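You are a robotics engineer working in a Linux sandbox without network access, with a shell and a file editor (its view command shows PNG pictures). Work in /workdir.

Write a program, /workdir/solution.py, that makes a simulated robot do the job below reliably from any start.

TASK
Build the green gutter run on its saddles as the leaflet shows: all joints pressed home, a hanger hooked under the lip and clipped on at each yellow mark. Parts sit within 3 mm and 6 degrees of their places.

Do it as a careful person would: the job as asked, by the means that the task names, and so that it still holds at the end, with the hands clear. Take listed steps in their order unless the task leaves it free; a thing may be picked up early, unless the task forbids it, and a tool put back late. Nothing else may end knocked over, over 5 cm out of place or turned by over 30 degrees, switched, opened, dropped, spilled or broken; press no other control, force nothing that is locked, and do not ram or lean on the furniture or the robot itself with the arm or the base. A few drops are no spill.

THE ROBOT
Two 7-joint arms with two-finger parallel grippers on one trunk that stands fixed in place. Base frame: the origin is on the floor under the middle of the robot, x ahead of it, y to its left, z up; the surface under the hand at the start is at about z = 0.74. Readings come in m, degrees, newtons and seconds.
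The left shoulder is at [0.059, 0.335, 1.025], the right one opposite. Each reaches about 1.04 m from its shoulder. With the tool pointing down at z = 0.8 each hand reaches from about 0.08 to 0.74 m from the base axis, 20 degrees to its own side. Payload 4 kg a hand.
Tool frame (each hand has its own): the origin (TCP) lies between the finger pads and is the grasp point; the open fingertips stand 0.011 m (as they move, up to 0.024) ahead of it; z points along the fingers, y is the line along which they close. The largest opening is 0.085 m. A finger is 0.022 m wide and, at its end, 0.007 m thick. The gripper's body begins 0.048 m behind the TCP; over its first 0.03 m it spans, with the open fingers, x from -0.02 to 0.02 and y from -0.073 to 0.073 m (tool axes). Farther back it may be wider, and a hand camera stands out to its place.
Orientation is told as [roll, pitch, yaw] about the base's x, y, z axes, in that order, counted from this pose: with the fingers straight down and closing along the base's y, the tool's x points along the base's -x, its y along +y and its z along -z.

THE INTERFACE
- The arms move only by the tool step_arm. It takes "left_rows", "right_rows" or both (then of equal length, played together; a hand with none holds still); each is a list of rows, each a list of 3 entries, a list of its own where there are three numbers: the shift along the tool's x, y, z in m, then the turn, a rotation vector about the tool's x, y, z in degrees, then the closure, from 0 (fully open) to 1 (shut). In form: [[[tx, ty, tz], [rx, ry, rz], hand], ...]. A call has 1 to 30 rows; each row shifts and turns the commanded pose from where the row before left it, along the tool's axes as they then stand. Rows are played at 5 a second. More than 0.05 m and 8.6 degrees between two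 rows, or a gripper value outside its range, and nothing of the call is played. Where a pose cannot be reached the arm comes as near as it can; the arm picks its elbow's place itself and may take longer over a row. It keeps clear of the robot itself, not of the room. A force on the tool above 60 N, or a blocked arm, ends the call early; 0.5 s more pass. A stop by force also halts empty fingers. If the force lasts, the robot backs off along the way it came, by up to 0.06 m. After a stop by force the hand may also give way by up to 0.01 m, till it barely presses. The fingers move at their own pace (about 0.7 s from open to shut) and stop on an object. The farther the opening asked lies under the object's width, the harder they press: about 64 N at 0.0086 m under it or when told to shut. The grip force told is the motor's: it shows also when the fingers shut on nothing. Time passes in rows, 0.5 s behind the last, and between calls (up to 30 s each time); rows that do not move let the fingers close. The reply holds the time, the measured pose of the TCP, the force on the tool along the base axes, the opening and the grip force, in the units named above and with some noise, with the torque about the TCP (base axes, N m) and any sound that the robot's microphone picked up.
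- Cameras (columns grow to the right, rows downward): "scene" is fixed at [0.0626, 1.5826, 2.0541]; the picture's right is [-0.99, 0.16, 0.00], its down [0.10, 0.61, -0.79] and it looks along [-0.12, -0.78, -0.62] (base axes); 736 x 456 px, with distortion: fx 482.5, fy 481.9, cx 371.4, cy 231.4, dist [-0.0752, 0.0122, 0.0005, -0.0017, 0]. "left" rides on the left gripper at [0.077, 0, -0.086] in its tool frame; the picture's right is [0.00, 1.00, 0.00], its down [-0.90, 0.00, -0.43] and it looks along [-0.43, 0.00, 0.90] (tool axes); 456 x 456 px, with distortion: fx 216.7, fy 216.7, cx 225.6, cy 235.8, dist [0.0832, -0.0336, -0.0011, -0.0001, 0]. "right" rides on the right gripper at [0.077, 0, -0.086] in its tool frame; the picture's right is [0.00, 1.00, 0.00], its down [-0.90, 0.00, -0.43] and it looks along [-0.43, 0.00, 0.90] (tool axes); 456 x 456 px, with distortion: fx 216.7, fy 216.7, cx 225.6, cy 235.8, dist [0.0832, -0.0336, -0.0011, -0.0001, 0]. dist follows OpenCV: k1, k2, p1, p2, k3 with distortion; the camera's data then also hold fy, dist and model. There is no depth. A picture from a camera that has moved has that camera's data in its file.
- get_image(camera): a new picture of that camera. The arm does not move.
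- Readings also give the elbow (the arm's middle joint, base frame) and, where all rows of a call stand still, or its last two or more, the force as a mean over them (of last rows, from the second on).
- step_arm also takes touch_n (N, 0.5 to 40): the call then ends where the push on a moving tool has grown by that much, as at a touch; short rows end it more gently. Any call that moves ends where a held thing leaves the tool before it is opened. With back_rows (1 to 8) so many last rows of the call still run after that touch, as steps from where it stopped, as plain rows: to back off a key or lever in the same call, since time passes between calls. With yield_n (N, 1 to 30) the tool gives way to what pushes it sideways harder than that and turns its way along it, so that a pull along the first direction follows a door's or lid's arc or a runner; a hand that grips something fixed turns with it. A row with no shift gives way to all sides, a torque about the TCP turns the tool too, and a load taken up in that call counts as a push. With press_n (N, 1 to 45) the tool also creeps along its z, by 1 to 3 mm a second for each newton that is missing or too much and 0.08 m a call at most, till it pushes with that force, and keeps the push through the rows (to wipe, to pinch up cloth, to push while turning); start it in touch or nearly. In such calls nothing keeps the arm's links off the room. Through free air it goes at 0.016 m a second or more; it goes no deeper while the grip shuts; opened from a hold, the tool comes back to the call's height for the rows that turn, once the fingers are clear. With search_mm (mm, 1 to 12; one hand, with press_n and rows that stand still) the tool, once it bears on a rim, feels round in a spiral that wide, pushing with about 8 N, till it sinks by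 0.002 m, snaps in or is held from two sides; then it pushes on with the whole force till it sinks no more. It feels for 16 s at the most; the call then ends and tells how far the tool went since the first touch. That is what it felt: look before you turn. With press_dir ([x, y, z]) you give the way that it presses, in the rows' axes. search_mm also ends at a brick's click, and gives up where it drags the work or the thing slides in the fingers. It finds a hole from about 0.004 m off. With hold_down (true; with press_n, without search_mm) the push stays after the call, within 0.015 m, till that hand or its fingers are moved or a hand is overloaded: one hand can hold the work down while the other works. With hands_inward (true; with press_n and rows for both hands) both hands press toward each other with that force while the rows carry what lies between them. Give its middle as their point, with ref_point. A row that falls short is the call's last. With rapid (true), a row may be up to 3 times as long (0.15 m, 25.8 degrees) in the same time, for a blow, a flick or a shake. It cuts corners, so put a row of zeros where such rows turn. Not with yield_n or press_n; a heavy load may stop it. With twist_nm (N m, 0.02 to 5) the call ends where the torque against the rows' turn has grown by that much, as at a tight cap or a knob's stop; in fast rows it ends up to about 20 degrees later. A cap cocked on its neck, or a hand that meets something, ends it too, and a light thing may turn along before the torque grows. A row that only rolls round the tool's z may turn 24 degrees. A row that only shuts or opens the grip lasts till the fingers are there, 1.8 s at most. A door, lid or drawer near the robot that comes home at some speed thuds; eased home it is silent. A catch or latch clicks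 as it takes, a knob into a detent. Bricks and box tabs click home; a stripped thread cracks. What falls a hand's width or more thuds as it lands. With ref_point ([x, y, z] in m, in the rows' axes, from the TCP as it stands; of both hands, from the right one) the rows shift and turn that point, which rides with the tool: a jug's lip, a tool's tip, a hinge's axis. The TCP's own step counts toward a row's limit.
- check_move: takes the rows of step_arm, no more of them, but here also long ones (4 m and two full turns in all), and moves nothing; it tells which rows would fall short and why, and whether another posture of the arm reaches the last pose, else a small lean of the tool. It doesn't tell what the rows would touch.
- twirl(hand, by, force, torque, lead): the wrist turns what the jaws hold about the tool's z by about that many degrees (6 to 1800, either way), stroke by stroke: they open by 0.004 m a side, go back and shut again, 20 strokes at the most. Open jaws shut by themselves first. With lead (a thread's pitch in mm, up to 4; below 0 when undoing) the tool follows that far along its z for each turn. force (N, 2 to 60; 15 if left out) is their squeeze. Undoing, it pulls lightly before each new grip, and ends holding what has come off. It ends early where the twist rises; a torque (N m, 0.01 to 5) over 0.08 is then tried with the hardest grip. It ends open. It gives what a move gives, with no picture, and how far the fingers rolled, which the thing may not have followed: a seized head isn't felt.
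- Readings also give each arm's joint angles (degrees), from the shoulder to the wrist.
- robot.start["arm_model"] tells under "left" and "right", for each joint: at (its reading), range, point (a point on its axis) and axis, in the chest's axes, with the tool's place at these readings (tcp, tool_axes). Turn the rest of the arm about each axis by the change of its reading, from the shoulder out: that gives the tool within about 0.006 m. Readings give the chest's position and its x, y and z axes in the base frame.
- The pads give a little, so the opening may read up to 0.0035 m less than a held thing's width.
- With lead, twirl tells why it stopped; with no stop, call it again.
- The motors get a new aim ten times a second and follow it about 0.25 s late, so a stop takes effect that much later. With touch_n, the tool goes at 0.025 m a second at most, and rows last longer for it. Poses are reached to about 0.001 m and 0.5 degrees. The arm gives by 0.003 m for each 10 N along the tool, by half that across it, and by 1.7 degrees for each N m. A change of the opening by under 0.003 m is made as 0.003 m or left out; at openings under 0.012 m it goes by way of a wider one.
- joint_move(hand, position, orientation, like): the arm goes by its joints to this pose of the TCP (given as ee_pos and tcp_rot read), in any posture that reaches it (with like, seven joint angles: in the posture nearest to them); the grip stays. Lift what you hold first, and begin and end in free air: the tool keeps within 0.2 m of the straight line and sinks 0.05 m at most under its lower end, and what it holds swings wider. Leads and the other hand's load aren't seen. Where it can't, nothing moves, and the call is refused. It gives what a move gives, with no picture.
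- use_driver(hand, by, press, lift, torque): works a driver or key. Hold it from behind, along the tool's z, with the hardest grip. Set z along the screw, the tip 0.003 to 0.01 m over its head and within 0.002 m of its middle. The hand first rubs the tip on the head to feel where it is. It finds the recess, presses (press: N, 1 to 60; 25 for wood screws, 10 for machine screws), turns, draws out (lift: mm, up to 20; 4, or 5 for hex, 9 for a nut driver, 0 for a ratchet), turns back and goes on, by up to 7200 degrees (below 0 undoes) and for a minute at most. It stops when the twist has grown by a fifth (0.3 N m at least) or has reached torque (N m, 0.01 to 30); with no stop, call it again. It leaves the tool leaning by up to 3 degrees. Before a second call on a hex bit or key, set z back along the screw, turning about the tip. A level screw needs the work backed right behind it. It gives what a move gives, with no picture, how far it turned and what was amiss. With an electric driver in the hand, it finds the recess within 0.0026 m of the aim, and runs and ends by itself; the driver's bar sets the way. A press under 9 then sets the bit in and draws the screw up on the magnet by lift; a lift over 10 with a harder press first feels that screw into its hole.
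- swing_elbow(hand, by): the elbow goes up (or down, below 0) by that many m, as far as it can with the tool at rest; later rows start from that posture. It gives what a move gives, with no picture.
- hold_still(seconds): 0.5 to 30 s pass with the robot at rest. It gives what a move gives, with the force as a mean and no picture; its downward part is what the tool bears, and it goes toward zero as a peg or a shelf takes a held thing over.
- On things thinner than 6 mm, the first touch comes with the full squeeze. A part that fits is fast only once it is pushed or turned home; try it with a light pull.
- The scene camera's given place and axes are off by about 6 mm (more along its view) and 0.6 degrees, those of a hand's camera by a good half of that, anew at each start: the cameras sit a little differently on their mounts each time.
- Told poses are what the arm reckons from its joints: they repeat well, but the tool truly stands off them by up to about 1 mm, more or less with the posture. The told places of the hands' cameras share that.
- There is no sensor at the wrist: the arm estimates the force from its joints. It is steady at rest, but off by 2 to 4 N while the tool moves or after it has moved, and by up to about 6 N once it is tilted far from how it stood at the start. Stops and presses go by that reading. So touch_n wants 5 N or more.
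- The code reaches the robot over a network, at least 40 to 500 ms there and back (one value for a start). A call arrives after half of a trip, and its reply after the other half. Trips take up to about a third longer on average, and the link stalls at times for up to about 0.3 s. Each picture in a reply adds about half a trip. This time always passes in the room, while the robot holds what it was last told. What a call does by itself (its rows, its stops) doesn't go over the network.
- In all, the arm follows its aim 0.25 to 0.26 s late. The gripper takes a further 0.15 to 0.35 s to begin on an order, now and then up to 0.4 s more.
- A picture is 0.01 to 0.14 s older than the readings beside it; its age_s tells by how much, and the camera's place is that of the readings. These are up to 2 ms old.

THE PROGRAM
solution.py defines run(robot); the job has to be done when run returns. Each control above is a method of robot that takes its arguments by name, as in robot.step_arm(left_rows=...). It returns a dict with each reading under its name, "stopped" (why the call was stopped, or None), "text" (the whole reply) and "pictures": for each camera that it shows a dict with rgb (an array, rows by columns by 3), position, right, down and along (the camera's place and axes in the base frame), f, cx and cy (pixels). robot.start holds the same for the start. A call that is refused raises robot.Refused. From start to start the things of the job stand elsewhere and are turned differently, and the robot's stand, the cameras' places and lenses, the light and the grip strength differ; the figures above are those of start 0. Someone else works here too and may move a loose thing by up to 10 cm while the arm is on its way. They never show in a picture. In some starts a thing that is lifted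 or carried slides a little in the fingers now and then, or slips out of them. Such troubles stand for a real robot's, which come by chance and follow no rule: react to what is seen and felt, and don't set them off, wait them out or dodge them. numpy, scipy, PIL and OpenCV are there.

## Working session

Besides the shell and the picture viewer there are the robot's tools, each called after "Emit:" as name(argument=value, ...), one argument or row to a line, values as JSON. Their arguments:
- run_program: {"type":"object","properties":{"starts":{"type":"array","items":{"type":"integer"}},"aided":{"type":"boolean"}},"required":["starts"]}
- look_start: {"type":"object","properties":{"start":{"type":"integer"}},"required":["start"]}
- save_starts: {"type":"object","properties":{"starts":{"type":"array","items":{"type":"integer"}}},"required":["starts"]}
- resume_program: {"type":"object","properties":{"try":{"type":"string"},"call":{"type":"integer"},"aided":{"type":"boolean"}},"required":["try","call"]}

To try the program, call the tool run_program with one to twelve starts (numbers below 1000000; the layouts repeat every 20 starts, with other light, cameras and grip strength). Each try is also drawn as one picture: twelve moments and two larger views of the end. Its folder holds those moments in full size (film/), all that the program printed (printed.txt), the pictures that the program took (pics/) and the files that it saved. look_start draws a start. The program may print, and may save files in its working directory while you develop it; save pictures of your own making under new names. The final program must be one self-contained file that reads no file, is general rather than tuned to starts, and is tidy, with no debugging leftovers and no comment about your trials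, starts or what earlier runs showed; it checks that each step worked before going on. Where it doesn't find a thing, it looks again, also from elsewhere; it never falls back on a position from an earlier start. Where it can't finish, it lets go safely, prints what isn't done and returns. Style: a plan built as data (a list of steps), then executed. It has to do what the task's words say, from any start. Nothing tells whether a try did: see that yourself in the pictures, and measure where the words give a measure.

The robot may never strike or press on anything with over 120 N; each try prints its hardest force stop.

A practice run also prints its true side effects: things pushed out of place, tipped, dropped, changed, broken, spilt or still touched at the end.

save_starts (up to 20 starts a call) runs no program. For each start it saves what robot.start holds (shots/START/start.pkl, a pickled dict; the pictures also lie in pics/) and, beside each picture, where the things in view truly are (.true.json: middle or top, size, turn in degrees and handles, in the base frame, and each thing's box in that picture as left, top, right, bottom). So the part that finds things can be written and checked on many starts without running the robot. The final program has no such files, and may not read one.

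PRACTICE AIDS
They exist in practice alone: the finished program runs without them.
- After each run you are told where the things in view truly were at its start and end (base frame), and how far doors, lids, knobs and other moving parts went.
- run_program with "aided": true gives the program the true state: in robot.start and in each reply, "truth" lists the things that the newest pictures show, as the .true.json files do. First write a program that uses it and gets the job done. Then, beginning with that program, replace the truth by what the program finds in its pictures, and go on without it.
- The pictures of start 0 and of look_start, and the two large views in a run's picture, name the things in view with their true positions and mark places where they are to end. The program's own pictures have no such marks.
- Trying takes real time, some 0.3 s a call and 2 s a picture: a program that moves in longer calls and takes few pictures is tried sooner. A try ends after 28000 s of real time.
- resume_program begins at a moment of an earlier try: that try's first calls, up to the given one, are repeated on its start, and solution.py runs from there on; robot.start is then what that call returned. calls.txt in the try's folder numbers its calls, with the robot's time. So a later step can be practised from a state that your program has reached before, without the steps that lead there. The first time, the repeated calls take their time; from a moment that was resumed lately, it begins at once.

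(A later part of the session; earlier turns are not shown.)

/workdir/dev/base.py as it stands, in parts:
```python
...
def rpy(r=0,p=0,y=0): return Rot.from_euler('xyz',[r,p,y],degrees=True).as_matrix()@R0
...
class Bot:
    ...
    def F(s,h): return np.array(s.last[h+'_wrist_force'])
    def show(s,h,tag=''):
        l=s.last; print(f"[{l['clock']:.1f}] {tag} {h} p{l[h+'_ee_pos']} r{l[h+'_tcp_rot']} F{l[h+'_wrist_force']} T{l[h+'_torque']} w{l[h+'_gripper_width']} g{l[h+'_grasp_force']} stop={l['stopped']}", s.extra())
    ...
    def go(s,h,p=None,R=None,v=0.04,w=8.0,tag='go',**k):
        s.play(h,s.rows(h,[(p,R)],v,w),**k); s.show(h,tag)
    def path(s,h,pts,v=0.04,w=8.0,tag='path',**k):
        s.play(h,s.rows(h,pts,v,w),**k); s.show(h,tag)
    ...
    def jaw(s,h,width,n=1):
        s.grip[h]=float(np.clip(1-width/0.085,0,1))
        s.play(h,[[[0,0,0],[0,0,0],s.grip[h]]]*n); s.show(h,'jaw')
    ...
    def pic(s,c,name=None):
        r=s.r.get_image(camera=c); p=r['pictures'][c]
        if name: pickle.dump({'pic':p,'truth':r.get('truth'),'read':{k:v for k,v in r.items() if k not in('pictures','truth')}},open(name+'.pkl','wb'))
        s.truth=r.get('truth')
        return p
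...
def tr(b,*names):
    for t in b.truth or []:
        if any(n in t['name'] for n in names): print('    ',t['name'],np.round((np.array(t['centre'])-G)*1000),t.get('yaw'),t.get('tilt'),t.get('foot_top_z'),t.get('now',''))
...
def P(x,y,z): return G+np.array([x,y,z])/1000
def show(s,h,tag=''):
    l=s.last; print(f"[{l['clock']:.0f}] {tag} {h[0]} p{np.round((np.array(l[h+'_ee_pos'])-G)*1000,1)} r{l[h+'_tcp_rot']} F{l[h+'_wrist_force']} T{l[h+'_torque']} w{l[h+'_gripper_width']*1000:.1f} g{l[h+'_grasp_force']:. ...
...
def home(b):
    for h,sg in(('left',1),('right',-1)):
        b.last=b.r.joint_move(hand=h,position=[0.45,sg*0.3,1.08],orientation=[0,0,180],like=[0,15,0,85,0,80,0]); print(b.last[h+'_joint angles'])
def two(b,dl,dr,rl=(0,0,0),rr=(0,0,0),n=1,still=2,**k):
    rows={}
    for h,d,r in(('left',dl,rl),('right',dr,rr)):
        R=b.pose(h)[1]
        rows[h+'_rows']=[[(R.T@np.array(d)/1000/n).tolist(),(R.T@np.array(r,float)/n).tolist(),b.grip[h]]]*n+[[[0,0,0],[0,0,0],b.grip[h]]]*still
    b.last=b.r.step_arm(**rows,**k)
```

```bash
cd /workdir; cat dev/e8.py; echo ------; cat runs/015_start7/solution.py | sed -n '/^def run/,$p'; echo -----; cut -c1-170 runs/015_start7/printed.txt | tail -50
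```

```text
def run(robot):
    b=Bot(robot); b.grip['left']=1
    b.jaw('left',0.07); b.pic('left','a3'); tr(b,'outlet','long')
    b.go('left',P(22,20,45),v=0.02); b.jaw('left',0.044)
    b.go('left',P(22,20,36),v=0.02)
    for i in range(17):
        b.play('left',[[[0,0,0.002],[0,0,0],b.grip['left']]]+[[[0,0,0],[0,0,0],b.grip['left']]]*2); b.show('left',f'push{i}')
        if i%3==0: b.pic('left','a4'); tr(b,'outlet')
        if abs(b.F('left')[2])>45 or b.last['stopped']: break
    b.by('left',[0,0,0.07]); b.pic('left','a5'); tr(b,'outlet')
------
def run(robot):
    b=Bot(robot)
    b.go('left',P(63,40,160),rpy(0,45,90)); b.jaw('left',0.03)
    b.go('left',P(63,40,62),v=0.02); b.jaw('left',0)
    jx=-163+66.5; jy=-256-27.5
    b.go('right',P(jx,jy,140),rpy(0,45,270)); b.jaw('right',0.02)
    b.go('right',P(jx,jy,-36+85),v=0.02); b.jaw('right',0)
    b.pic('right','a1'); tr(b,'joiner','long','short')
    b.path('right',[(P(jx,jy,130),None),(P(66.5,-160-27.5-36,130),None)],v=0.02)
    b.go('right',P(66.5,-160-27.5-36,85-5),v=0.01)
    b.pic('right','a2'); tr(b,'joiner','long')
-----
[20] go l p[ 64.   40.3 160.1] r[-0.5, 45.2, 89.8] F[2.0, -1.0, -0.9] T[0.18, 0.14, -0.19] w85.2 g0  
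[21] jaw l p[ 63.9  40.4 160.1] r[-0.5, 45.3, 89.8] F[2.0, -0.8, -0.6] T[0.17, 0.14, -0.2] w29.6 g0  
[23] go l p[63.7 40.6 65.8] r[-1.1, 44.1, 89.4] F[-1.2, 0.0, 8.3] T[1.09, -0.21, 0.1] w29.6 g0  
[24] jaw l p[63.2 40.7 65.3] r[-0.5, 43.7, 90.0] F[-0.1, 0.6, 7.4] T[1.02, 0.02, -0.01] w2.4 g46  
[27] go r p[ -96.9 -283.1  140.8] r[0.1, 45.1, -89.7] F[-0.7, -3.1, -2.2] T[0.56, 0.11, -0.14] w85.2 g0  
[29] jaw r p[ -97.2 -283.4  141.1] r[0.2, 45.2, -89.7] F[-0.8, -3.2, -2.2] T[0.58, 0.11, -0.15] w20.0 g0  
[31] go r p[ -96.4 -283.    48.8] r[0.1, 45.3, -89.8] F[-0.2, -0.6, -1.9] T[0.42, 0.16, -0.18] w20.0 g0  
[32] jaw r p[ -96.9 -283.    49.3] r[-0.4, 45.3, -90.2] F[-1.1, -2.2, -0.7] T[0.66, 0.34, -0.19] w2.8 g46  
     long green gutter [ 0.  0. 45.] -90.0 0 [0.788, 0.878] 
     green slip joiner [-163. -254.   11.] -2.0 90 [0.752, 0.847] 
     short green gutter [-163. -430.    9.] 0.0 90 [0.752, 0.842] 
[36] path r p[  66.2 -223.   128.9] r[0.1, 45.1, -90.0] F[-0.1, -3.1, -2.4] T[0.55, 0.08, -0.13] w2.8 g46  
[37] go r p[  66.4 -223.7   80.6] r[0.1, 45.2, -90.2] F[0.5, -4.6, -1.6] T[0.7, 0.24, -0.06] w2.8 g46  
     long green gutter [ 0.  0. 45.] -90.0 0 [0.788, 0.878] 
     green slip joiner [   1. -194.   42.] -2.0 90 [0.782, 0.878] 
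```

```bash
cd /workdir; sed -n '/^def run/,$p' runs/010_start7/solution.py; cut -c1-160 runs/010_start7/printed.txt | tail -42
```

```text
def run(robot):
    b=Bot(robot)
    jx=-163+66.5; jy=-256-14
    b.go('right',P(jx,jy,120),rpy(0,0,90)); b.jaw('right',0.02)
    b.go('right',P(jx,jy,-36+58),v=0.02); b.jaw('right',0)
    b.pic('right','a1'); tr(b,'joiner','long')
    b.path('right',[(P(jx,jy,110),None),(P(66.5,-160-14-36,110),None)],v=0.02)
    b.go('right',P(66.5,-160-14-36,58-5),v=0.01)
    b.pic('right','a2'); tr(b,'joiner','long')
    b.go('right',P(66.5,-160-14-8,58-5),v=0.004)
    for i in range(14):
        two(b,(0,-1.5*(i>1),0),(0,2.5,0)); b.show('right',f'push{i}')
        if i%3==1: b.show('left'); b.pic('right',f'b{i}'); tr(b,'joiner','long')
        if abs(b.F('right')[1])>45 or 'click' in b.last['text']: break
    b.pic('right','a4'); tr(b,'joiner','long')
[27] go r p[ -96.9 -269.6  120.7] r[0.0, -0.3, 89.9] F[-0.4, -2.2, -1.6] T[0.49, 0.09, -0.06] w85.2 g0  
[29] jaw r p[ -96.7 -269.3  120.6] r[0.1, -0.4, 90.0] F[0.1, 0.0, -1.9] T[0.07, 0.09, -0.13] w20.0 g0  
[30] go r p[ -95.6 -271.    22. ] r[0.1, -0.3, 90.0] F[-0.6, -0.5, -0.7] T[0.28, 0.02, -0.35] w20.0 g0  
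[32] jaw r p[ -95.6 -271.    22.2] r[0.1, -0.4, 90.0] F[0.1, -0.2, -1.2] T[0.25, 0.07, -0.33] w2.0 g45  
     long green gutter [ 0.  0. 45.] -90.0 0 [0.788, 0.878] 
     green slip joiner [-161. -256.   12.] 0.0 90 [0.752, 0.847] 
[35] path r p[  66.  -210.1  110.4] r[0.0, -0.2, 90.0] F[0.0, -0.8, -2.1] T[0.17, 0.02, -0.02] w2.0 g45  
[37] go r p[  66.5 -209.    52.4] r[-0.1, -0.1, 90.1] F[2.1, -0.9, -1.4] T[0.35, 0.4, -0.14] w2.0 g46  
     long green gutter [ 0.  0. 45.] -90.0 0 [0.788, 0.878] 
     green slip joiner [   1. -194.   42.] 0.0 90 [0.782, 0.877] 
[39] go r p[  66.5 -181.4   53.5] r[-0.1, -0.1, 90.1] F[-0.3, -1.8, -1.4] T[0.25, 0.04, 0.01] w2.0 g45  
[40] push0 r p[  66.5 -178.8   53.3] r[0.0, -0.1, 90.1] F[0.0, -1.2, -1.2] T[0.28, 0.15, -0.02] w2.0 g45  
[41] push1 r p[  66.6 -176.6   53.8] r[0.0, -0.2, 90.1] F[-0.1, -2.1, -0.3] T[0.37, 0.21, -0.11] w2.0 g46  
[41]  l p[63.3 39.8 62.6] r[0.1, -9.9, -90.0] F[1.2, -0.3, -0.2] T[0.37, 0.27, 0.15] w2.4 g46  
     long green gutter [ 0.  1. 45.] -90.0 0 [0.788, 0.878] 
     green slip joiner [   1. -162.   43.] 0.0 90 [0.783, 0.879] 
[42] push2 r p[  66.8 -175.9   53.7] r[0.0, -0.1, 90.2] F[-0.9, -4.2, -1.3] T[0.3, 0.1, -0.02] w2.0 g45  
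[44] push3 r p[  67.2 -175.6   53.5] r[0.1, -0.1, 90.3] F[-0.4, -6.5, -1.5] T[0.34, 0.21, 0.06] w2.0 g45  
[45] push4 r p[  67.6 -175.2   53.2] r[0.2, 0.0, 90.3] F[-0.9, -10.1, -0.7] T[0.41, 0.2, 0.15] w2.0 g45  
[45]  l p[63.9 40.8 62.6] r[0.1, -9.8, -89.8] F[1.1, 7.2, -0.7] T[0.04, 0.06, -0.06] w2.4 g46  
     long green gutter [ 1.  1. 45.] -90.0 0 [0.788, 0.878] 
     green slip joiner [   2. -161.   43.] 1.0 90 [0.783, 0.879] 
[46] push5 r p[  68.1 -174.3   53.1] r[0.2, 0.1, 90.4] F[0.0, -11.7, -2.2] T[0.33, 0.29, 0.25] w2.0 g46  
[47] push6 r p[  68.9 -172.7   53.3] r[0.2, 0.0, 90.6] F[-2.3, -14.3, 0.9] T[0.37, 0.12, 0.37] w2.0 g45  
[48] push7 r p[  69.4 -172.6   53.4] r[0.2, 0.1, 90.6] F[-3.0, -18.1, 0.0] T[0.59, -0.01, 0.32] w2.0 g44  
[48]  l p[64.6 42.7 62.5] r[0.2, -9.6, -89.5] F[2.3, 14.3, -0.7] T[0.12, 0.09, -0.05] w2.4 g46  
     long green gutter [ 2.  3. 45.] -90.0 0 [0.788, 0.878] 
     green slip joiner [   3. -159.   43.] 1.0 90 [0.782, 0.879] 
[50] push8 r p[  69.5 -172.3   53.4] r[0.2, 0.1, 90.6] F[-4.5, -21.1, 0.9] T[0.66, -0.04, 0.37] w2.0 g46  
[51] push9 r p[  69.7 -171.3   53.1] r[0.1, 0.1, 90.6] F[-4.1, -23.5, 1.7] T[0.67, -0.02, 0.43] w2.4 g46  
[52] push10 r p[  70.  -171.1   53.1] r[0.3, 0.1, 90.6] F[-6.9, -28.2, 2.8] T[0.9, -0.01, 0.42] w2.4 g46  
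[52]  l p[64.2 43.5 62.5] r[0.0, -9.3, -89.2] F[1.2, 21.6, -0.9] T[0.11, 0.21, -0.12] w2.4 g46  
     long green gutter [ 2.  4. 45.] -89.0 0 [0.788, 0.878] 
     green slip joiner [   4. -158.   43.] 1.0 90 [0.782, 0.88] 
[53] push11 r p[  70.3 -170.3   53.3] r[0.4, 0.1, 90.6] F[-8.2, -30.2, 2.4] T[0.87, -0.04, 0.47] w2.4 g45  
[54] push12 r p[  70.3 -169.5   53. ] r[0.4, 0.1, 90.6] F[-7.4, -33.5, 3.5] T[0.96, 0.13, 0.5] w2.4 g45  
[56] push13 r p[  70.4 -169.4   53. ] r[0.5, 0.0, 90.6] F[-9.8, -37.1, 4.8] T[1.05, 0.12, 0.54] w2.4 g46  
[56]  l p[64.3 45.2 62.7] r[-0.1, -8.8, -89.0] F[2.5, 28.9, -1.4] T[0.26, 0.37, -0.09] w2.4 g46  
     long green gutter [ 2.  6. 45.] -89.0 1 [0.788, 0.879] 
     green slip joiner [   4. -156.   43.] 1.0 90 [0.782, 0.88] 
     long green gutter [ 2.  6. 45.] -89.0 1 [0.788, 0.879] 
     green slip joiner [   4. -156.   43.] 1.0 90 [0.782, 0.88] 
```

```bash
cd /workdir; cat >> dev/base.py <<'E'
def setG(robot):
    global G
    for t in robot.start['truth']:
        if t['name'].startswith('long'): G=np.array([t['centre'][0],t['centre'][1],0.788])
    print('G',G)
E
cat > dev/e12.py <<'E'
def run(robot):
    b=Bot(robot); setG(robot); home(b)
    b.go('left',P(63,40,160),rpy(0,40,90)); b.jaw('left',0.03)
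    b.go('left',P(63,40,72),v=0.02); b.jaw('left',0)
    jx=-163+66.5; jy=-256-14
    b.go('right',P(jx,jy,120),rpy(0,10,270)); b.jaw('right',0.02)
    b.go('right',P(jx,jy,-36+60),v=0.02); b.jaw('right',0)
    b.path('right',[(P(jx,jy,110),None),(P(66,-160-14-36,110),None)],v=0.02)
    b.go('right',P(66,-160-14-36,60-5),v=0.01)
    b.go('right',P(66,-160-14-5,60-5),v=0.004)
    for i in range(16):
        two(b,(0,-2*(i>0),0),(0,3.5,0)); b.show('right',f'push{i}')
        if i%5==4: b.show('left'); b.pic('right'); tr(b,'joiner','long')
        if abs(b.F('right')[1])>52 or 'snap' in b.last['text'] or b.last['stopped']: break
    b.show('left');b.pic('right'); tr(b,'joiner','long')
E
cat dev/base.py dev/e12.py > solution.py
```

```text
(no output)
```

Emit:
run_program(
  starts=[0,10,11,13],
  aided=true,
)

```text
start 0: the program ran to its end; ended at 62 s after 32 calls; force stops 0; side effects: run long is still touched; run joiner is still touched; picture: runs/021_start0/film.png
truly, at the start (base frame, m): long green gutter middle [0.52, 0.1, 0.833], turned -90.0 degrees; hidden hanger middle [0.357, 0.09, 0.773], turned -90.0 degrees; hidden hanger middle [0.332, 0.026, 0.773], turned -89.0 degrees; hidden hanger middle [0.357, -0.06, 0.773], turned -90.0 degrees; wire leaf strainer middle [0.341, 0.386, 0.789], turned -112.0 degrees; green slip joiner middle [0.357, -0.156, 0.799], turned 0.0 degrees; short green gutter middle [0.357, -0.33, 0.797], turned 0.0 degrees; green left-hand end cap middle [0.522, 0.368, 0.8], turned -180.0 degrees; green right-hand end cap middle [0.522, -0.365, 0.8], turned 0.0 degrees; drop outlet middle [0.301, 0.18, 0.768], turned 64.0 degrees; clip middle [0.395, 0.027, 0.774], turned to -6.0 degrees (shut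 -6.0, open 25.0); gutter kit board middle [0.45, 0.0, 0.768], turned -90.0 degrees; orange crew t-shirt middle [0.783, -0.302, 0.784], its own corners (two of the hem, then the upper outer ends) [[0.877, -0.294, 0.743], [0.773, -0.321, 0.742], [0.864, -0.173, 0.752], [0.852, -0.362, 0.741]], the middle of its top edge [0.673, -0.27, 0.744], 12% lying open
truly, at the end (base frame, m): long green gutter middle [0.523, 0.104, 0.834], turned -90.0 degrees; hidden hanger middle [0.357, 0.09, 0.773], turned -90.0 degrees; hidden hanger middle [0.332, 0.026, 0.773], turned -89.0 degrees; hidden hanger middle [0.357, -0.06, 0.773], turned -90.0 degrees; wire leaf strainer middle [0.341, 0.386, 0.789], turned -112.0 degrees; green slip joiner middle [0.523, -0.058, 0.83], turned 0.0 degrees; short green gutter middle [0.357, -0.33, 0.797], turned 0.0 degrees; green left-hand end cap middle [0.522, 0.368, 0.8], turned -180.0 degrees; green right-hand end cap middle [0.522, -0.365, 0.8], turned 0.0 degrees; drop outlet middle [0.301, 0.18, 0.768], turned 64.0 degrees; gutter kit board middle [0.45, 0.0, 0.768], turned -90.0 degrees; gutter leaflet middle [0.819, 0.168, 0.873], turned -105.0 degrees; orange crew t-shirt middle [0.783, -0.302, 0.784], its own corners (two of the hem, then the upper outer ends) [[0.877, -0.294, 0.743], [0.773, -0.321, 0.742], [0.864, -0.173, 0.752], [0.852, -0.362, 0.741]], the middle of its top edge [0.673, -0.27, 0.744], 12% lying open
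truly, parts that move: clip turns from -6 (shut) to 25 (open) degrees: -6 at the start, -6 to -6 on the way, -6 at the end
ng green gutter [ 2.  2. 45.] -90.0 0 [0.788, 0.879] 
     green slip joiner [   2. -160.   42.] 1.0 90 [0.783, 0.878] 
[49] push5 r p[  67.8 -171.9   55.3] r[-0.3, 9.4, -89.4] F[-1.9, -18.1, 5.1] T[-0.18, 0.12, 0.83] w4.8 g60  
[50] push6 r p[  67.8 -171.6   55.3] r[-0.3, 9.2, -89.5] F[-2.9, -21.8, 6.1] T[-0.26, 0.1, 0.87] w4.8 g60  
[52] push7 r p[  67.9 -171.3   55.4] r[-0.4, 9.0, -89.6] F[-2.9, -25.8, 6.8] T[-0.26, 0.13, 0.95] w4.8 g60  
[53] push8 r p[  68.4 -170.9   55.4] r[-0.4, 8.8, -89.6] F[-3.9, -29.3, 8.0] T[-0.4, 0.17, 0.94] w4.8 g60  
[54] push9 r p[  68.6 -170.6   55.4] r[-0.5, 8.5, -89.7] F[-5.3, -34.3, 9.2] T[-0.46, 0.12, 0.98] w4.8 g60  
[54]  l p[65.4 43.  72.2] r[-0.1, 39.5, 90.3] F[-1.1, 27.8, 5.8] T[-0.12, 0.33, -0.65] w2.4 g58  
     long green gutter [ 3.  4. 45.] -90.0 0 [0.788, 0.879] 
     green slip joiner [   3. -159.   42.] 1.0 90 [0.782, 0.878] 
[56] push10 r p[  68.7 -170.4   55.4] r[-0.6, 8.1, -89.8] F[-7.1, -37.9, 10.3] T[-0.57, 0.12, 0.99] w4.8 g61  
[57] push11 r p[  68.8 -170.1   55.4] r[-0.6, 7.6, -89.8] F[-7.7, -40.4, 10.1] T[-0.61, 0.22, 0.97] w4.8 g61  
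[58] push12 r p[  68.9 -169.8   55.3] r[-0.6, 7.0, -89.6] F[-8.2, -40.8, 10.4] T[-0.62, 0.26, 0.9] w4.8 g60  
[60] push13 r p[  69.  -169.5   55.3] r[-0.5, 6.2, -89.4] F[-8.0, -41.2, 9.7] T[-0.59, 0.21, 0.78] w4.8 g61  
[62] push14 r p[  68.7 -169.8   55.4] r[-0.6, 5.7, -89.2] F[0.7, -1.3, 2.1] T[-0.25, 0.19, 0.08] w4.4 g61 stopped in row 3 (right hand): the arm was blocked; the commanded pose is now the measured one stops so far: 1 | stopped in row 3 (right hand): the arm was blocked; the commanded pose is now the measured one
[62]  l p[65.8 43.3 73.8] r[0.2, 38.6, 90.3] F[0.1, 2.6, 1.5] T[-0.22, 0.04, -0.37] w2.4 g58 stopped in row 3 (right hand): the arm was blocked; the commanded pose is now the measured one stops so far: 1 | stopped in row 3 (right hand): the arm was blocked; the commanded pose is now the measured one
     long green gutter [ 3.  4. 46.] -90.0 1 [0.787, 0.881] 
     green slip joiner [   3. -158.   42.] 0.0 91 [0.781, 0.879] 
[62]  l p[65.8 43.3 73.8] r[0.2, 38.6, 90.3] F[0.1, 2.6, 1.5] T[-0.22, 0.04, -0.37] w2.4 g58 stopped in row 3 (right hand): the arm was blocked; the commanded pose is now the measured one stops so far: 1 | stopped in row 3 (right hand): the arm was blocked; the commanded pose is now the measured one
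     long green gutter [ 3.  4. 46.] -90.0 1 [0.787, 0.881] 
     green slip joiner [   3. -158.   42.] 0.0 91 [0.781, 0.879]

start 10: the program ran to its end; ended at 56 s after 30 calls; force stops 0; side effects: run long is still touched; run joiner is still touched; picture: runs/021_start10/film.png
truly, at the start (base frame, m): long green gutter middle [0.52, 0.1, 0.833], turned -90.0 degrees; hidden hanger middle [0.357, 0.09, 0.773], turned -90.0 degrees; hidden hanger middle [0.357, 0.015, 0.773], turned -90.0 degrees; hidden hanger middle [0.337, -0.061, 0.773], turned -112.0 degrees; wire leaf strainer middle [0.502, 0.423, 0.789], turned -177.0 degrees; green slip joiner middle [0.357, -0.156, 0.799], turned 0.0 degrees; short green gutter middle [0.357, -0.33, 0.797], turned 0.0 degrees; green left-hand end cap middle [0.522, 0.368, 0.8], turned -180.0 degrees; green right-hand end cap middle [0.522, -0.365, 0.8], turned 0.0 degrees; drop outlet middle [0.34, 0.226, 0.768], turned 134.0 degrees; gutter kit board middle [0.45, 0.0, 0.768], turned -90.0 degrees
truly, at the end (base frame, m): long green gutter middle [0.523, 0.104, 0.834], turned -90.0 degrees; hidden hanger middle [0.357, 0.09, 0.773], turned -90.0 degrees; hidden hanger middle [0.357, 0.015, 0.773], turned -90.0 degrees; hidden hanger middle [0.337, -0.06, 0.773], turned -112.0 degrees; wire leaf strainer middle [0.502, 0.423, 0.789], turned -177.0 degrees; green slip joiner middle [0.524, -0.059, 0.832], turned 0.0 degrees; short green gutter middle [0.357, -0.33, 0.797], turned 0.0 degrees; green left-hand end cap middle [0.522, 0.368, 0.8], turned -180.0 degrees; green right-hand end cap middle [0.522, -0.365, 0.8], turned 0.0 degrees; drop outlet middle [0.34, 0.226, 0.768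], turned 134.0 degrees; gutter kit board middle [0.45, 0.0, 0.768], turned -90.0 degrees; gutter leaflet middle [0.858, 0.218, 0.873], turned -109.0 degrees; orange crew t-shirt middle [0.783, -0.302, 0.784], its own corners (two of the hem, then the upper outer ends) [[0.877, -0.294, 0.743], [0.773, -0.321, 0.742], [0.864, -0.173, 0.752], [0.852, -0.362, 0.741]], the middle of its top edge [0.673, -0.27, 0.744], 12% lying open
[41] push1 r p[  66.9 -175.1   55.1] r[-0.2, 9.8, -89.6] F[-0.5, -5.0, 0.5] T[-0.1, 0.01, 0.45] w4.3 g66  
[42] push2 r p[  67.7 -174.3   54.8] r[-0.1, 9.8, -89.8] F[-1.3, -9.2, 1.5] T[-0.17, 0.09, 0.46] w4.3 g65  
[44] push3 r p[  68.2 -173.8   54.9] r[-0.1, 9.7, -89.8] F[-2.1, -12.0, 0.6] T[-0.08, -0.01, 0.45] w4.3 g65  
[45] push4 r p[  68.4 -173.6   55.1] r[-0.1, 9.5, -89.8] F[-1.9, -15.6, 0.8] T[-0.09, 0.02, 0.53] w4.3 g65  
[45]  l p[65.5 42.1 72.2] r[0.0, 40.0, 90.3] F[2.7, 14.9, -0.4] T[-0.36, 0.27, -0.27] w2.5 g63  
     long green gutter [ 3.  2. 45.] -90.0 0 [0.788, 0.878] 
     green slip joiner [   3. -161.   43.] 0.0 90 [0.783, 0.878] 
[46] push5 r p[  68.3 -172.5   54.8] r[-0.2, 9.3, -89.6] F[-2.9, -20.1, 1.1] T[0.01, -0.03, 0.74] w4.7 g66  
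[47] push6 r p[  68.4 -171.8   54.7] r[-0.4, 9.1, -89.5] F[-3.6, -23.9, 2.2] T[-0.03, 0.05, 0.82] w4.7 g65  
[48] push7 r p[  68.5 -171.5   54.5] r[-0.5, 8.8, -89.6] F[-5.6, -29.1, 3.6] T[-0.06, 0.05, 0.87] w4.7 g66  
[50] push8 r p[  68.7 -170.9   54.6] r[-0.7, 8.6, -89.7] F[-6.8, -32.9, 3.5] T[-0.09, 0.13, 1.01] w4.7 g66  
[51] push9 r p[  68.8 -170.4   54.5] r[-0.8, 8.3, -89.8] F[-7.8, -36.7, 4.3] T[-0.23, 0.19, 1.03] w4.7 g65  
[51]  l p[66.3 42.8 73. ] r[0.4, 39.5, 90.7] F[-0.3, 29.0, 3.0] T[-0.2, 0.46, -0.51] w2.5 g63  
     long green gutter [ 3.  3. 46.] -90.0 1 [0.788, 0.881] 
     green slip joiner [   4. -159.   43.] 1.0 90 [0.783, 0.879] 
[52] push10 r p[  68.9 -170.2   54.4] r[-0.9, 8.1, -89.8] F[-6.7, -39.6, 3.5] T[-0.28, 0.23, 1.02] w4.7 g66  
[53] push11 r p[  69.1 -169.9   54.5] r[-0.9, 7.5, -89.7] F[-8.9, -40.8, 4.6] T[-0.36, 0.3, 0.93] w4.7 g66  
[54] push12 r p[  69.3 -169.5   54.4] r[-0.8, 6.9, -89.5] F[-10.1, -40.9, 3.4] T[-0.33, 0.11, 0.9] w4.7 g65  
[56] push13 r p[  69.5 -169.9   54.7] r[-1.1, 6.0, -89.2] F[-2.6, -3.0, -0.2] T[-0.02, 0.12, 0.06] w4.3 g65 stopped in row 3 (right hand): the arm was blocked; the commanded pose is now the measured one stops so far: 1 | stopped in row 3 (right hand): the arm was blocked; the commanded pose is now the measured one
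[56]  l p[66.4 43.7 73.1] r[1.0, 39.0, 90.9] F[-0.6, 3.1, -0.4] T[-0.12, 0.17, -0.12] w2.5 g63 stopped in row 3 (right hand): the arm was blocked; the commanded pose is now the measured one stops so far: 1 | stopped in row 3 (right hand): the arm was blocked; the commanded pose is now the measured one
     long green gutter [ 3.  4. 46.] -90.0 1 [0.788, 0.881] 
     green slip joiner [   4. -159.   44.] 0.0 90 [0.783, 0.88]

start 11: the program ran to its end; ended at 59 s after 30 calls; force stops 0; side effects: run long is still touched; run joiner is still touched; picture: runs/021_start11/film.png
truly, at the start (base frame, m): long green gutter middle [0.52, 0.1, 0.833], turned -90.0 degrees; hidden hanger middle [0.357, 0.09, 0.773], turned -90.0 degrees; hidden hanger middle [0.333, 0.013, 0.773], turned -62.0 degrees; hidden hanger middle [0.357, -0.06, 0.773], turned -90.0 degrees; wire leaf strainer middle [0.284, 0.31, 0.789], turned 24.0 degrees; green slip joiner middle [0.357, -0.156, 0.799], turned 0.0 degrees; short green gutter middle [0.357, -0.33, 0.797], turned 0.0 degrees; green left-hand end cap middle [0.522, 0.368, 0.8], turned -180.0 degrees; green right-hand end cap middle [0.522, -0.365, 0.8], turned 0.0 degrees; drop outlet middle [0.322, 0.199, 0.768], turned 122.0 degrees; clip middle [0.42, 0.09, 0.774], turned to -6.0 degrees (shut -6.0, open 25.0); clip middle [0.389, 0.042, 0.774], turned to -6.0 degrees (shut -6.0, open 25.0); gutter kit board middle [0.45, 0.0, 0.768], turned -90.0 degrees; orange crew t-shirt middle [0.783, -0.302, 0.784], its own corners (two of the hem, then the upper outer ends) [[0.877, -0.294, 0.743], [0.773, -0.321, 0.742], [0.864, -0.173, 0.752], [0.852, -0.362, 0.741]], the middle of its top edge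 [0.673, -0.27, 0.744], 12% lying open
truly, at the end (base frame, m): long green gutter middle [0.524, 0.104, 0.834], turned -90.0 degrees; hidden hanger middle [0.357, 0.09, 0.773], turned -90.0 degrees; hidden hanger middle [0.333, 0.013, 0.773], turned -62.0 degrees; hidden hanger middle [0.357, -0.06, 0.773], turned -90.0 degrees; wire leaf strainer middle [0.284, 0.31, 0.789], turned 24.0 degrees; green slip joiner middle [0.524, -0.058, 0.832], turned 0.0 degrees; short green gutter middle [0.357, -0.33, 0.797], turned 0.0 degrees; green left-hand end cap middle [0.522, 0.368, 0.8], turned -180.0 degrees; green right-hand end cap middle [0.522, -0.365, 0.8], turned 0.0 degrees; drop outlet middle [0.322, 0.199, 0.768], turned 122.0 degrees; gutter kit board middle [0.45, 0.0, 0.768], turned -90.0 degrees; gutter leaflet middle [0.806, 0.102, 0.873], turned -85.0 degrees; clip middle [0.389, 0.042, 0.774], turned to -6.0 degrees (shut -6.0, open 25.0); orange crew t-shirt middle [0.783, -0.302, 0.784], its own corners (two of the hem, then the upper outer ends) [[0.877, -0.294, 0.743], [0.773, -0.321, 0.742], [0.864, -0.173, 0.752], [0.852, -0.362, 0.741]], the middle of its top edge [0.673, -0.27, 0.744], 12% lying open
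truly, parts that move: clip turns from -6 (shut) to 25 (open) degrees: -6 at the start, -6 to -6 on the way, -6 at the end; clip turns from -6 (shut) to 25 (open) degrees: -6 at the start, -6 to -6 on the way, -6 at the end; clip turns from -6 (shut) to 25 (open) degrees: -6 at the start, -6 to -6 on the way, -6 at the end
ush1 r p[  66.8 -175.3   55.2] r[-0.2, 10.0, -89.7] F[-1.8, -5.6, 0.1] T[0.07, -0.28, 0.21] w4.3 g69  
[44] push2 r p[  67.2 -174.6   55.2] r[-0.3, 9.8, -89.7] F[-2.3, -9.4, 0.6] T[0.0, -0.33, 0.23] w4.3 g68  
[45] push3 r p[  68. -174.   55.] r[-0.4, 9.5, -89.7] F[-2.7, -13.5, 1.0] T[-0.04, -0.28, 0.35] w4.3 g68  
[46] push4 r p[  67.9 -173.2   54.9] r[-0.4, 9.4, -89.5] F[-4.0, -16.9, 2.1] T[-0.02, -0.32, 0.44] w4.3 g69  
[46]  l p[64.3 41.4 72.2] r[0.0, 40.0, 90.0] F[-2.1, 13.7, 2.6] T[-0.32, 0.26, -0.51] w2.4 g66  
     long green gutter [ 3.  2. 45.] -90.0 0 [0.788, 0.878] 
     green slip joiner [   3. -161.   43.] 1.0 90 [0.783, 0.879] 
[48] push5 r p[  68.  -172.9   54.9] r[-0.5, 9.2, -89.6] F[-5.4, -21.1, 3.0] T[-0.07, -0.3, 0.49] w4.3 g68  
[49] push6 r p[  68.4 -172.6   55. ] r[-0.5, 8.9, -89.5] F[-4.8, -25.2, 3.7] T[-0.1, -0.23, 0.62] w4.9 g69  
[50] push7 r p[  68.6 -172.3   55.1] r[-0.7, 8.6, -89.6] F[-6.5, -29.0, 3.0] T[-0.19, -0.27, 0.64] w4.9 g68  
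[52] push8 r p[  68.6 -171.3   55.3] r[-0.8, 8.4, -89.7] F[-7.1, -31.7, 3.3] T[-0.26, -0.22, 0.68] w4.9 g68  
[53] push9 r p[  68.7 -171.2   55.4] r[-0.9, 8.2, -89.7] F[-7.6, -35.6, 4.2] T[-0.28, -0.2, 0.74] w4.9 g69  
[53]  l p[64.9 42.5 72.2] r[0.4, 39.5, 90.5] F[-5.7, 29.0, 6.1] T[-0.35, 0.41, -0.73] w2.4 g66  
     long green gutter [ 3.  3. 46.] -90.0 1 [0.788, 0.879] 
     green slip joiner [   4. -159.   43.] 1.0 90 [0.783, 0.88] 
[54] push10 r p[  68.9 -170.8   55.5] r[-1.0, 7.6, -89.6] F[-10.2, -39.5, 6.3] T[-0.32, -0.1, 0.74] w4.9 g68  
[56] push11 r p[  69.  -170.6   55.3] r[-1.0, 7.1, -89.4] F[-12.5, -40.9, 7.9] T[-0.41, -0.09, 0.72] w4.9 g68  
[57] push12 r p[  69.1 -170.3   55.3] r[-1.0, 6.5, -89.3] F[-12.4, -40.3, 8.4] T[-0.47, -0.15, 0.67] w4.3 g69  
[59] push13 r p[  69.1 -170.3   55.6] r[-1.1, 5.9, -89.1] F[-4.3, -1.5, -0.3] T[-0.09, -0.32, 0.03] w4.3 g68 stopped in row 3 (right hand): the arm was blocked; the commanded pose is now the measured one stops so far: 1 | stopped in row 3 (right hand): the arm was blocked; the commanded pose is now the measured one
[59]  l p[65.  43.6 72.3] r[0.9, 39.0, 90.5] F[-2.1, 2.7, 1.2] T[-0.28, 0.12, -0.13] w2.4 g66 stopped in row 3 (right hand): the arm was blocked; the commanded pose is now the measured one stops so far: 1 | stopped in row 3 (right hand): the arm was blocked; the commanded pose is now the measured one
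     long green gutter [ 4.  4. 46.] -90.0 1 [0.788, 0.88] 
     green slip joiner [   4. -158.   44.] 0.0 90 [0.783, 0.88]

start 13: the program ran to its end; ended at 57 s after 32 calls; force stops 0; side effects: run long is still touched; run joiner is still touched; picture: runs/021_start13/film.png
truly, at the start (base frame, m): long green gutter middle [0.52, 0.1, 0.833], turned -90.0 degrees; hidden hanger middle [0.357, 0.09, 0.773], turned -90.0 degrees; hidden hanger middle [0.365, 0.031, 0.773], turned -104.0 degrees; hidden hanger middle [0.357, -0.06, 0.773], turned -90.0 degrees; wire leaf strainer middle [0.52, 0.439, 0.789], turned 147.0 degrees; green slip joiner middle [0.357, -0.156, 0.799], turned 0.0 degrees; short green gutter middle [0.357, -0.33, 0.797], turned 0.0 degrees; green left-hand end cap middle [0.522, 0.368, 0.8], turned -180.0 degrees; green right-hand end cap middle [0.522, -0.365, 0.8], turned 0.0 degrees; drop outlet middle [0.393, 0.153, 0.768], turned -84.0 degrees; clip middle [0.42, 0.09, 0.774], turned to -6.0 degrees (shut -6.0, open 25.0); clip middle [0.42, -0.06, 0.774], turned to -6.0 degrees (shut -6.0, open 25.0); clip middle [0.427, 0.016, 0.774], turned to -6.0 degrees (shut -6.0, open 25.0); gutter kit board middle [0.45, 0.0, 0.768], turned -90.0 degrees; orange crew t-shirt middle [0.783, -0.302, 0.784], its own corners (two of the hem, then the upper outer ends) [[0.877, -0.294, 0.743], [0.773, -0.321, 0.742], [0.864, -0.173, 0.752], [0.852, -0.362, 0.741]], the middle of its top edge [0.673, -0.27, 0.744], 12% lying open
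truly, at the end (base frame, m): long green gutter middle [0.522, 0.11, 0.833], turned -91.0 degrees; hidden hanger middle [0.357, 0.09, 0.773], turned -90.0 degrees; hidden hanger middle [0.365, 0.031, 0.773], turned -104.0 degrees; hidden hanger middle [0.357, -0.06, 0.773], turned -90.0 degrees; wire leaf strainer middle [0.52, 0.439, 0.789], turned 147.0 degrees; green slip joiner middle [0.532, -0.071, 0.828], turned 10.0 degrees; short green gutter middle [0.357, -0.33, 0.797], turned 0.0 degrees; green left-hand end cap middle [0.522, 0.367, 0.8], turned -180.0 degrees; green right-hand end cap middle [0.522, -0.365, 0.8], turned 0.0 degrees; drop outlet middle [0.393, 0.153, 0.768], turned -84.0 degrees; gutter kit board middle [0.45, 0.0, 0.768], turned -90.0 degrees; gutter leaflet middle [0.849, 0.138, 0.873], turned -105.0 degrees; orange crew t-shirt middle [0.783, -0.302, 0.784], its own corners (two of the hem, then the upper outer ends) [[0.877, -0.294, 0.743], [0.773, -0.321, 0.742], [0.864, -0.173, 0.752], [0.852, -0.362, 0.741]], the middle of its top edge [0.673, -0.27, 0.744], 12% lying open
truly, parts that move: clip turns from -6 (shut) to 25 (open) degrees: -6 at the start, -6 to -6 on the way, -6 at the end; clip turns from -6 (shut) to 25 (open) degrees: -6 at the start, -6 to -6 on the way, -6 at the end; clip turns from -6 (shut) to 25 (open) degrees: -6 at the start, -6 to -6 on the way, -6 at the end
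ong green gutter [ 2.  7. 46.] -91.0 0 [0.788, 0.879] 
     green slip joiner [   7. -177.   41.] 11.0 88 [0.779, 0.88] 
[46] push5 r p[  72.2 -175.1   56.1] r[-0.8, 8.2, -88.4] F[3.9, -21.9, 2.7] T[-0.67, 0.28, 1.43] w8.7 g55  
[47] push6 r p[  72.7 -172.7   55.8] r[-1.2, 8.1, -88.5] F[4.0, -23.9, 3.1] T[-0.74, 0.42, 1.48] w9.3 g54  
[48] push7 r p[  73.3 -171.2   55.7] r[-1.2, 7.9, -88.6] F[4.8, -25.7, 2.0] T[-0.56, 0.48, 1.42] w9.6 g54  
[50] push8 r p[  74.5 -168.5   56.1] r[-1.1, 7.8, -88.7] F[6.7, -25.8, 1.6] T[-0.76, 0.44, 1.37] w10.4 g53  
[51] push9 r p[  75.  -165.5   55.6] r[-0.9, 7.8, -88.7] F[6.8, -26.3, 1.2] T[-0.56, 0.39, 1.42] w11.3 g54  
[51]  l p[64.2 46.1 73.4] r[0.1, 39.1, 90.1] F[-7.6, 33.2, 10.2] T[0.22, 0.14, -0.93] w2.3 g49  
     long green gutter [ 2.  7. 46.] -91.0 0 [0.788, 0.879] 
     green slip joiner [  11. -173.   41.] 17.0 87 [0.779, 0.879] 
[52] push10 r p[  75.8 -164.    55.7] r[-0.6, 7.8, -88.6] F[5.6, -30.5, 2.1] T[-0.37, 0.21, 1.41] w11.6 g53  
[53] push11 r p[  75.8 -164.1   55.7] r[-0.5, 7.8, -88.4] F[3.0, -32.7, 3.3] T[-0.2, 0.22, 1.41] w11.6 g53  
[54] push12 r p[  75.7 -164.1   55.8] r[-0.5, 7.5, -88.1] F[-1.5, -36.1, 5.2] T[-0.01, 0.27, 1.45] w11.3 g54  
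[56] push13 r p[  75.7 -164.3   55.9] r[-0.4, 7.1, -87.7] F[-3.8, -37.8, 6.6] T[0.04, 0.25, 1.46] w10.7 g53  
[57] push14 r p[  76.6 -169.4   55.8] r[-0.7, 6.0, -85.3] F[-3.4, -7.9, 1.7] T[-0.17, 0.01, 1.0] w6.4 g52 stopped in row 3 (right hand): the arm was blocked; the commanded pose is now the measured one stops so far: 1 | stopped in row 3 (right hand): the arm was blocked; the commanded pose is now the measured one
[57]  l p[64.6 48.2 72.5] r[0.2, 37.8, 89.8] F[-1.7, 8.7, 2.2] T[-0.08, 0.18, -0.62] w2.3 g48 stopped in row 3 (right hand): the arm was blocked; the commanded pose is now the measured one stops so far: 1 | stopped in row 3 (right hand): the arm was blocked; the commanded pose is now the measured one
     long green gutter [ 2. 10. 45.] -91.0 0 [0.788, 0.878] 
     green slip joiner [  12. -171.   40.] 10.0 83 [0.777, 0.88] 
[57]  l p[64.6 48.2 72.5] r[0.2, 37.8, 89.8] F[-1.7, 8.7, 2.2] T[-0.08, 0.18, -0.62] w2.3 g48 stopped in row 3 (right hand): the arm was blocked; the commanded pose is now the measured one stops so far: 1 | stopped in row 3 (right hand): the arm was blocked; the commanded pose is now the measured one
     long green gutter [ 2. 10. 45.] -91.0 0 [0.788, 0.878] 
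     green slip joiner [  12. -172.   40.] 10.0 83 [0.777, 0.88]
```

```bash
cd /workdir; cat >> dev/base.py <<'E'
_log=open('log.txt','w',buffering=1); _print=print
def print(*a,**k): _print(*a,**k,file=_log)
E
cat > dev/e13.py <<'E'
def run(robot):
    b=Bot(robot)
    b.go('right',P(63,-90,160),rpy(0,45,270)); b.jaw('right',0.03)
    b.go('right',P(63,-90,72),v=0.02); b.jaw('right',0)
    X=44
    b.go('left',P(X+2,273,120),rpy(0,0,180)); b.jaw('left',0.02)
    b.go('left',P(X+2,273,-36+60),v=0.02); b.jaw('left',0)
    b.path('left',[(P(X+2,273,55),None),(P(X+0.5,185,55),None)],v=0.02)
    b.go('left',P(X+0.5,166,55),v=0.004)
    for i in range(18):
        two(b,(0,-2.5,0),(0,2*(i>1),0),n=2); b.show('left',f'push{i}')
        if i%4==3: b.show('right'); b.pic('right'); tr(b,'left-hand','long')
        if abs(b.F('right')[1])>53 or 'snap' in b.last['text'] or b.last['stopped']: break
    b.pic('left','a4'); tr(b,'left-hand','long')
E
cat dev/base.py dev/e13.py > solution.py
```

```text
(no output)
```

Emit:
resume_program(
  try="006_start7",
  call=2,
  aided=true,
)

```text
start 7: the program ran to its end; ended at 44 s after 18 calls; force stops 0; side effects: run long is still touched; run left is still touched; picture: runs/022_start7/film.png
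truly, at the start (base frame, m): long green gutter middle [0.52, 0.25, 0.833], turned -90.0 degrees; hidden hanger middle [0.357, 0.24, 0.773], turned -90.0 degrees; hidden hanger middle [0.357, 0.165, 0.773], turned -90.0 degrees; hidden hanger middle [0.357, 0.09, 0.773], turned -90.0 degrees; wire leaf strainer middle [0.346, 0.547, 0.789], turned 92.0 degrees; green slip joiner middle [0.357, -0.006, 0.799], turned 0.0 degrees; short green gutter middle [0.357, -0.18, 0.797], turned 0.0 degrees; green left-hand end cap middle [0.522, 0.518, 0.8], turned -180.0 degrees; green right-hand end cap middle [0.522, -0.215, 0.8], turned 0.0 degrees; drop outlet middle [0.354, 0.314, 0.768], turned 157.0 degrees; clip middle [0.42, 0.09, 0.774], turned to -6.0 degrees (shut -6.0, open 25.0); gutter kit board middle [0.45, 0.15, 0.768], turned -90.0 degrees; orange crew t-shirt middle [0.783, -0.152, 0.784], its own corners (two of the hem, then the upper outer ends) [[0.877, -0.144, 0.743], [0.773, -0.171, 0.742], [0.864, -0.023, 0.752], [0.852, -0.212, 0.741]], the middle of its top edge [0.673, -0.12, 0.744], 12% lying open
truly, at the end (base frame, m): long green gutter middle [0.522, 0.249, 0.833], turned -89.0 degrees; hidden hanger middle [0.357, 0.24, 0.773], turned -90.0 degrees; hidden hanger middle [0.357, 0.165, 0.773], turned -90.0 degrees; hidden hanger middle [0.357, 0.09, 0.773], turned -90.0 degrees; wire leaf strainer middle [0.346, 0.547, 0.789], turned 92.0 degrees; green slip joiner middle [0.357, -0.006, 0.799], turned 0.0 degrees; short green gutter middle [0.357, -0.18, 0.797], turned 0.0 degrees; green left-hand end cap middle [0.52, 0.404, 0.831], turned -180.0 degrees; drop outlet middle [0.354, 0.314, 0.768], turned 157.0 degrees; gutter kit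 board middle [0.45, 0.15, 0.768], turned -90.0 degrees; gutter leaflet middle [0.871, 0.326, 0.873], turned -101.0 degrees; orange crew t-shirt middle [0.783, -0.152, 0.784], its own corners (two of the hem, then the upper outer ends) [[0.877, -0.144, 0.743], [0.773, -0.171, 0.742], [0.864, -0.023, 0.752], [0.852, -0.212, 0.741]], the middle of its top edge [0.673, -0.12, 0.744], 12% lying open
truly, parts that move: clip turns from -6 (shut) to 25 (open) degrees: -6 at the start, -6 to -6 on the way, -6 at the end
```

```bash
cd /workdir; tail -n +9 $(ls -d runs/*|tail -1)/log.txt | cut -c1-150
```

```text
[34] path l p[ 43.7 185.   54.8] r[-0.2, 0.1, 180.0] F[0.0, 1.0, -0.4] T[-0.01, 0.02, -0.05] w2.4 g47  
[35] go l p[ 44.9 166.4  55.1] r[-0.1, 0.1, 180.0] F[0.6, 0.9, -0.8] T[-0.09, 0.26, 0.15] w2.4 g46  
[37] push0 l p[ 44.8 163.6  55.6] r[-0.1, 0.1, 180.0] F[0.1, 0.4, -0.6] T[-0.01, 0.24, 0.17] w2.4 g46  
[38] push1 l p[ 44.8 162.   55.6] r[-0.1, 0.1, 179.9] F[1.0, 3.9, -0.4] T[-0.09, 0.37, 0.04] w2.4 g46  
[39] push2 l p[ 44.5 161.8  55.8] r[-0.2, 0.1, -180.0] F[1.2, 6.7, 0.3] T[-0.17, 0.39, 0.04] w2.4 g45  
[41] push3 l p[ 44.3 162.   56. ] r[-0.3, 0.2, -179.9] F[0.9, 10.1, 0.0] T[-0.17, 0.36, 0.05] w2.4 g46  
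[41]  r p[ 64.4 -91.1  71.8] r[0.0, 45.2, -89.9] F[1.3, -12.0, -1.2] T[0.58, 0.38, 0.2] w2.4 g46  
     long green gutter [ 1. -1. 45.] -90.0 0 [0.788, 0.878] 
     green left-hand end cap [  0. 156.  43.] -180.0 90 [0.784, 0.879] 
[42] push4 l p[ 44.8 161.5  55.9] r[-0.3, 0.1, -179.9] F[0.4, 12.4, 0.8] T[-0.19, 0.35, -0.06] w2.4 g46  
[44] push5 l p[ 44.4 161.   55.9] r[-0.4, 0.2, -179.7] F[-0.1, 14.2, 0.0] T[-0.14, 0.17, 0.08] w2.4 g46  heard: snap
     long green gutter [ 2. -1. 45.] -89.0 0 [0.788, 0.878] 
     green left-hand end cap [  0. 154.  43.] -180.0 90 [0.784, 0.879] 
```

```bash
cd /workdir; cat > dev/e13.py <<'E'
def run(robot):
    b=Bot(robot)
    b.go('right',P(63,-90,160),rpy(0,45,270)); b.jaw('right',0.03)
    b.go('right',P(63,-90,72),v=0.02); b.jaw('right',0)
    X=-38; Z=92
    b.go('left',P(X+2,273,130),rpy(0,0,180)); b.jaw('left',0.02)
    b.go('left',P(X+2,273,Z-31),v=0.02); b.jaw('left',0)
    b.path('left',[(P(X+2,273,Z),None),(P(X+0.5,185,Z),None)],v=0.02)
    b.go('left',P(X+0.5,166,Z),v=0.004)
    for i in range(18):
        two(b,(0,-2.5,0),(0,2*(i>1),0),n=2); b.show('left',f'push{i}')
        if i%4==3: b.show('right'); b.pic('right'); tr(b,'left-hand','long')
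        if abs(b.F('right')[1])>53 or 'snap' in b.last['text'] or b.last['stopped']: break
    b.pic('left','a4'); tr(b,'left-hand','long')
E
cat dev/base.py dev/e13.py > solution.py
```

```text
(no output)
```

Emit:
resume_program(
  try="022_start7",
  call=6,
  aided=true,
)

```text
start 7: the program ran to its end; ended at 65 s after 33 calls; force stops 0; side effects: run long is still touched; run left is still touched; picture: runs/023_start7/film.png
truly, at the start (base frame, m): long green gutter middle [0.52, 0.25, 0.833], turned -90.0 degrees; hidden hanger middle [0.357, 0.24, 0.773], turned -90.0 degrees; hidden hanger middle [0.357, 0.165, 0.773], turned -90.0 degrees; hidden hanger middle [0.357, 0.09, 0.773], turned -90.0 degrees; wire leaf strainer middle [0.346, 0.547, 0.789], turned 92.0 degrees; green slip joiner middle [0.357, -0.006, 0.799], turned 0.0 degrees; short green gutter middle [0.357, -0.18, 0.797], turned 0.0 degrees; green left-hand end cap middle [0.522, 0.518, 0.8], turned -180.0 degrees; green right-hand end cap middle [0.522, -0.215, 0.8], turned 0.0 degrees; drop outlet middle [0.354, 0.314, 0.768], turned 157.0 degrees; clip middle [0.42, 0.09, 0.774], turned to -6.0 degrees (shut -6.0, open 25.0); gutter kit board middle [0.45, 0.15, 0.768], turned -90.0 degrees; orange crew t-shirt middle [0.783, -0.152, 0.784], its own corners (two of the hem, then the upper outer ends) [[0.877, -0.144, 0.743], [0.773, -0.171, 0.742], [0.864, -0.023, 0.752], [0.852, -0.212, 0.741]], the middle of its top edge [0.673, -0.12, 0.744], 12% lying open
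truly, at the end (base frame, m): long green gutter middle [0.522, 0.248, 0.834], turned -89.0 degrees; hidden hanger middle [0.357, 0.24, 0.773], turned -90.0 degrees; hidden hanger middle [0.357, 0.165, 0.773], turned -90.0 degrees; hidden hanger middle [0.357, 0.09, 0.773], turned -90.0 degrees; wire leaf strainer middle [0.346, 0.547, 0.789], turned 92.0 degrees; green slip joiner middle [0.357, -0.006, 0.799], turned 0.0 degrees; short green gutter middle [0.357, -0.18, 0.797], turned 0.0 degrees; green left-hand end cap middle [0.52, 0.405, 0.832], turned -179.0 degrees; drop outlet middle [0.354, 0.314, 0.768], turned 157.0 degrees; gutter kit board middle [0.45, 0.15, 0.768], turned -90.0 degrees; gutter leaflet middle [0.871, 0.326, 0.873], turned -101.0 degrees; orange crew t-shirt middle [0.783, -0.152, 0.784], its own corners (two of the hem, then the upper outer ends) [[0.877, -0.144, 0.743], [0.773, -0.171, 0.742], [0.864, -0.023, 0.752], [0.852, -0.212, 0.741]], the middle of its top edge [0.673, -0.12, 0.744], 12% lying open
truly, parts that move: clip turns from -6 (shut) to 25 (open) degrees: -6 at the start, -6 to -6 on the way, -6 at the end
```

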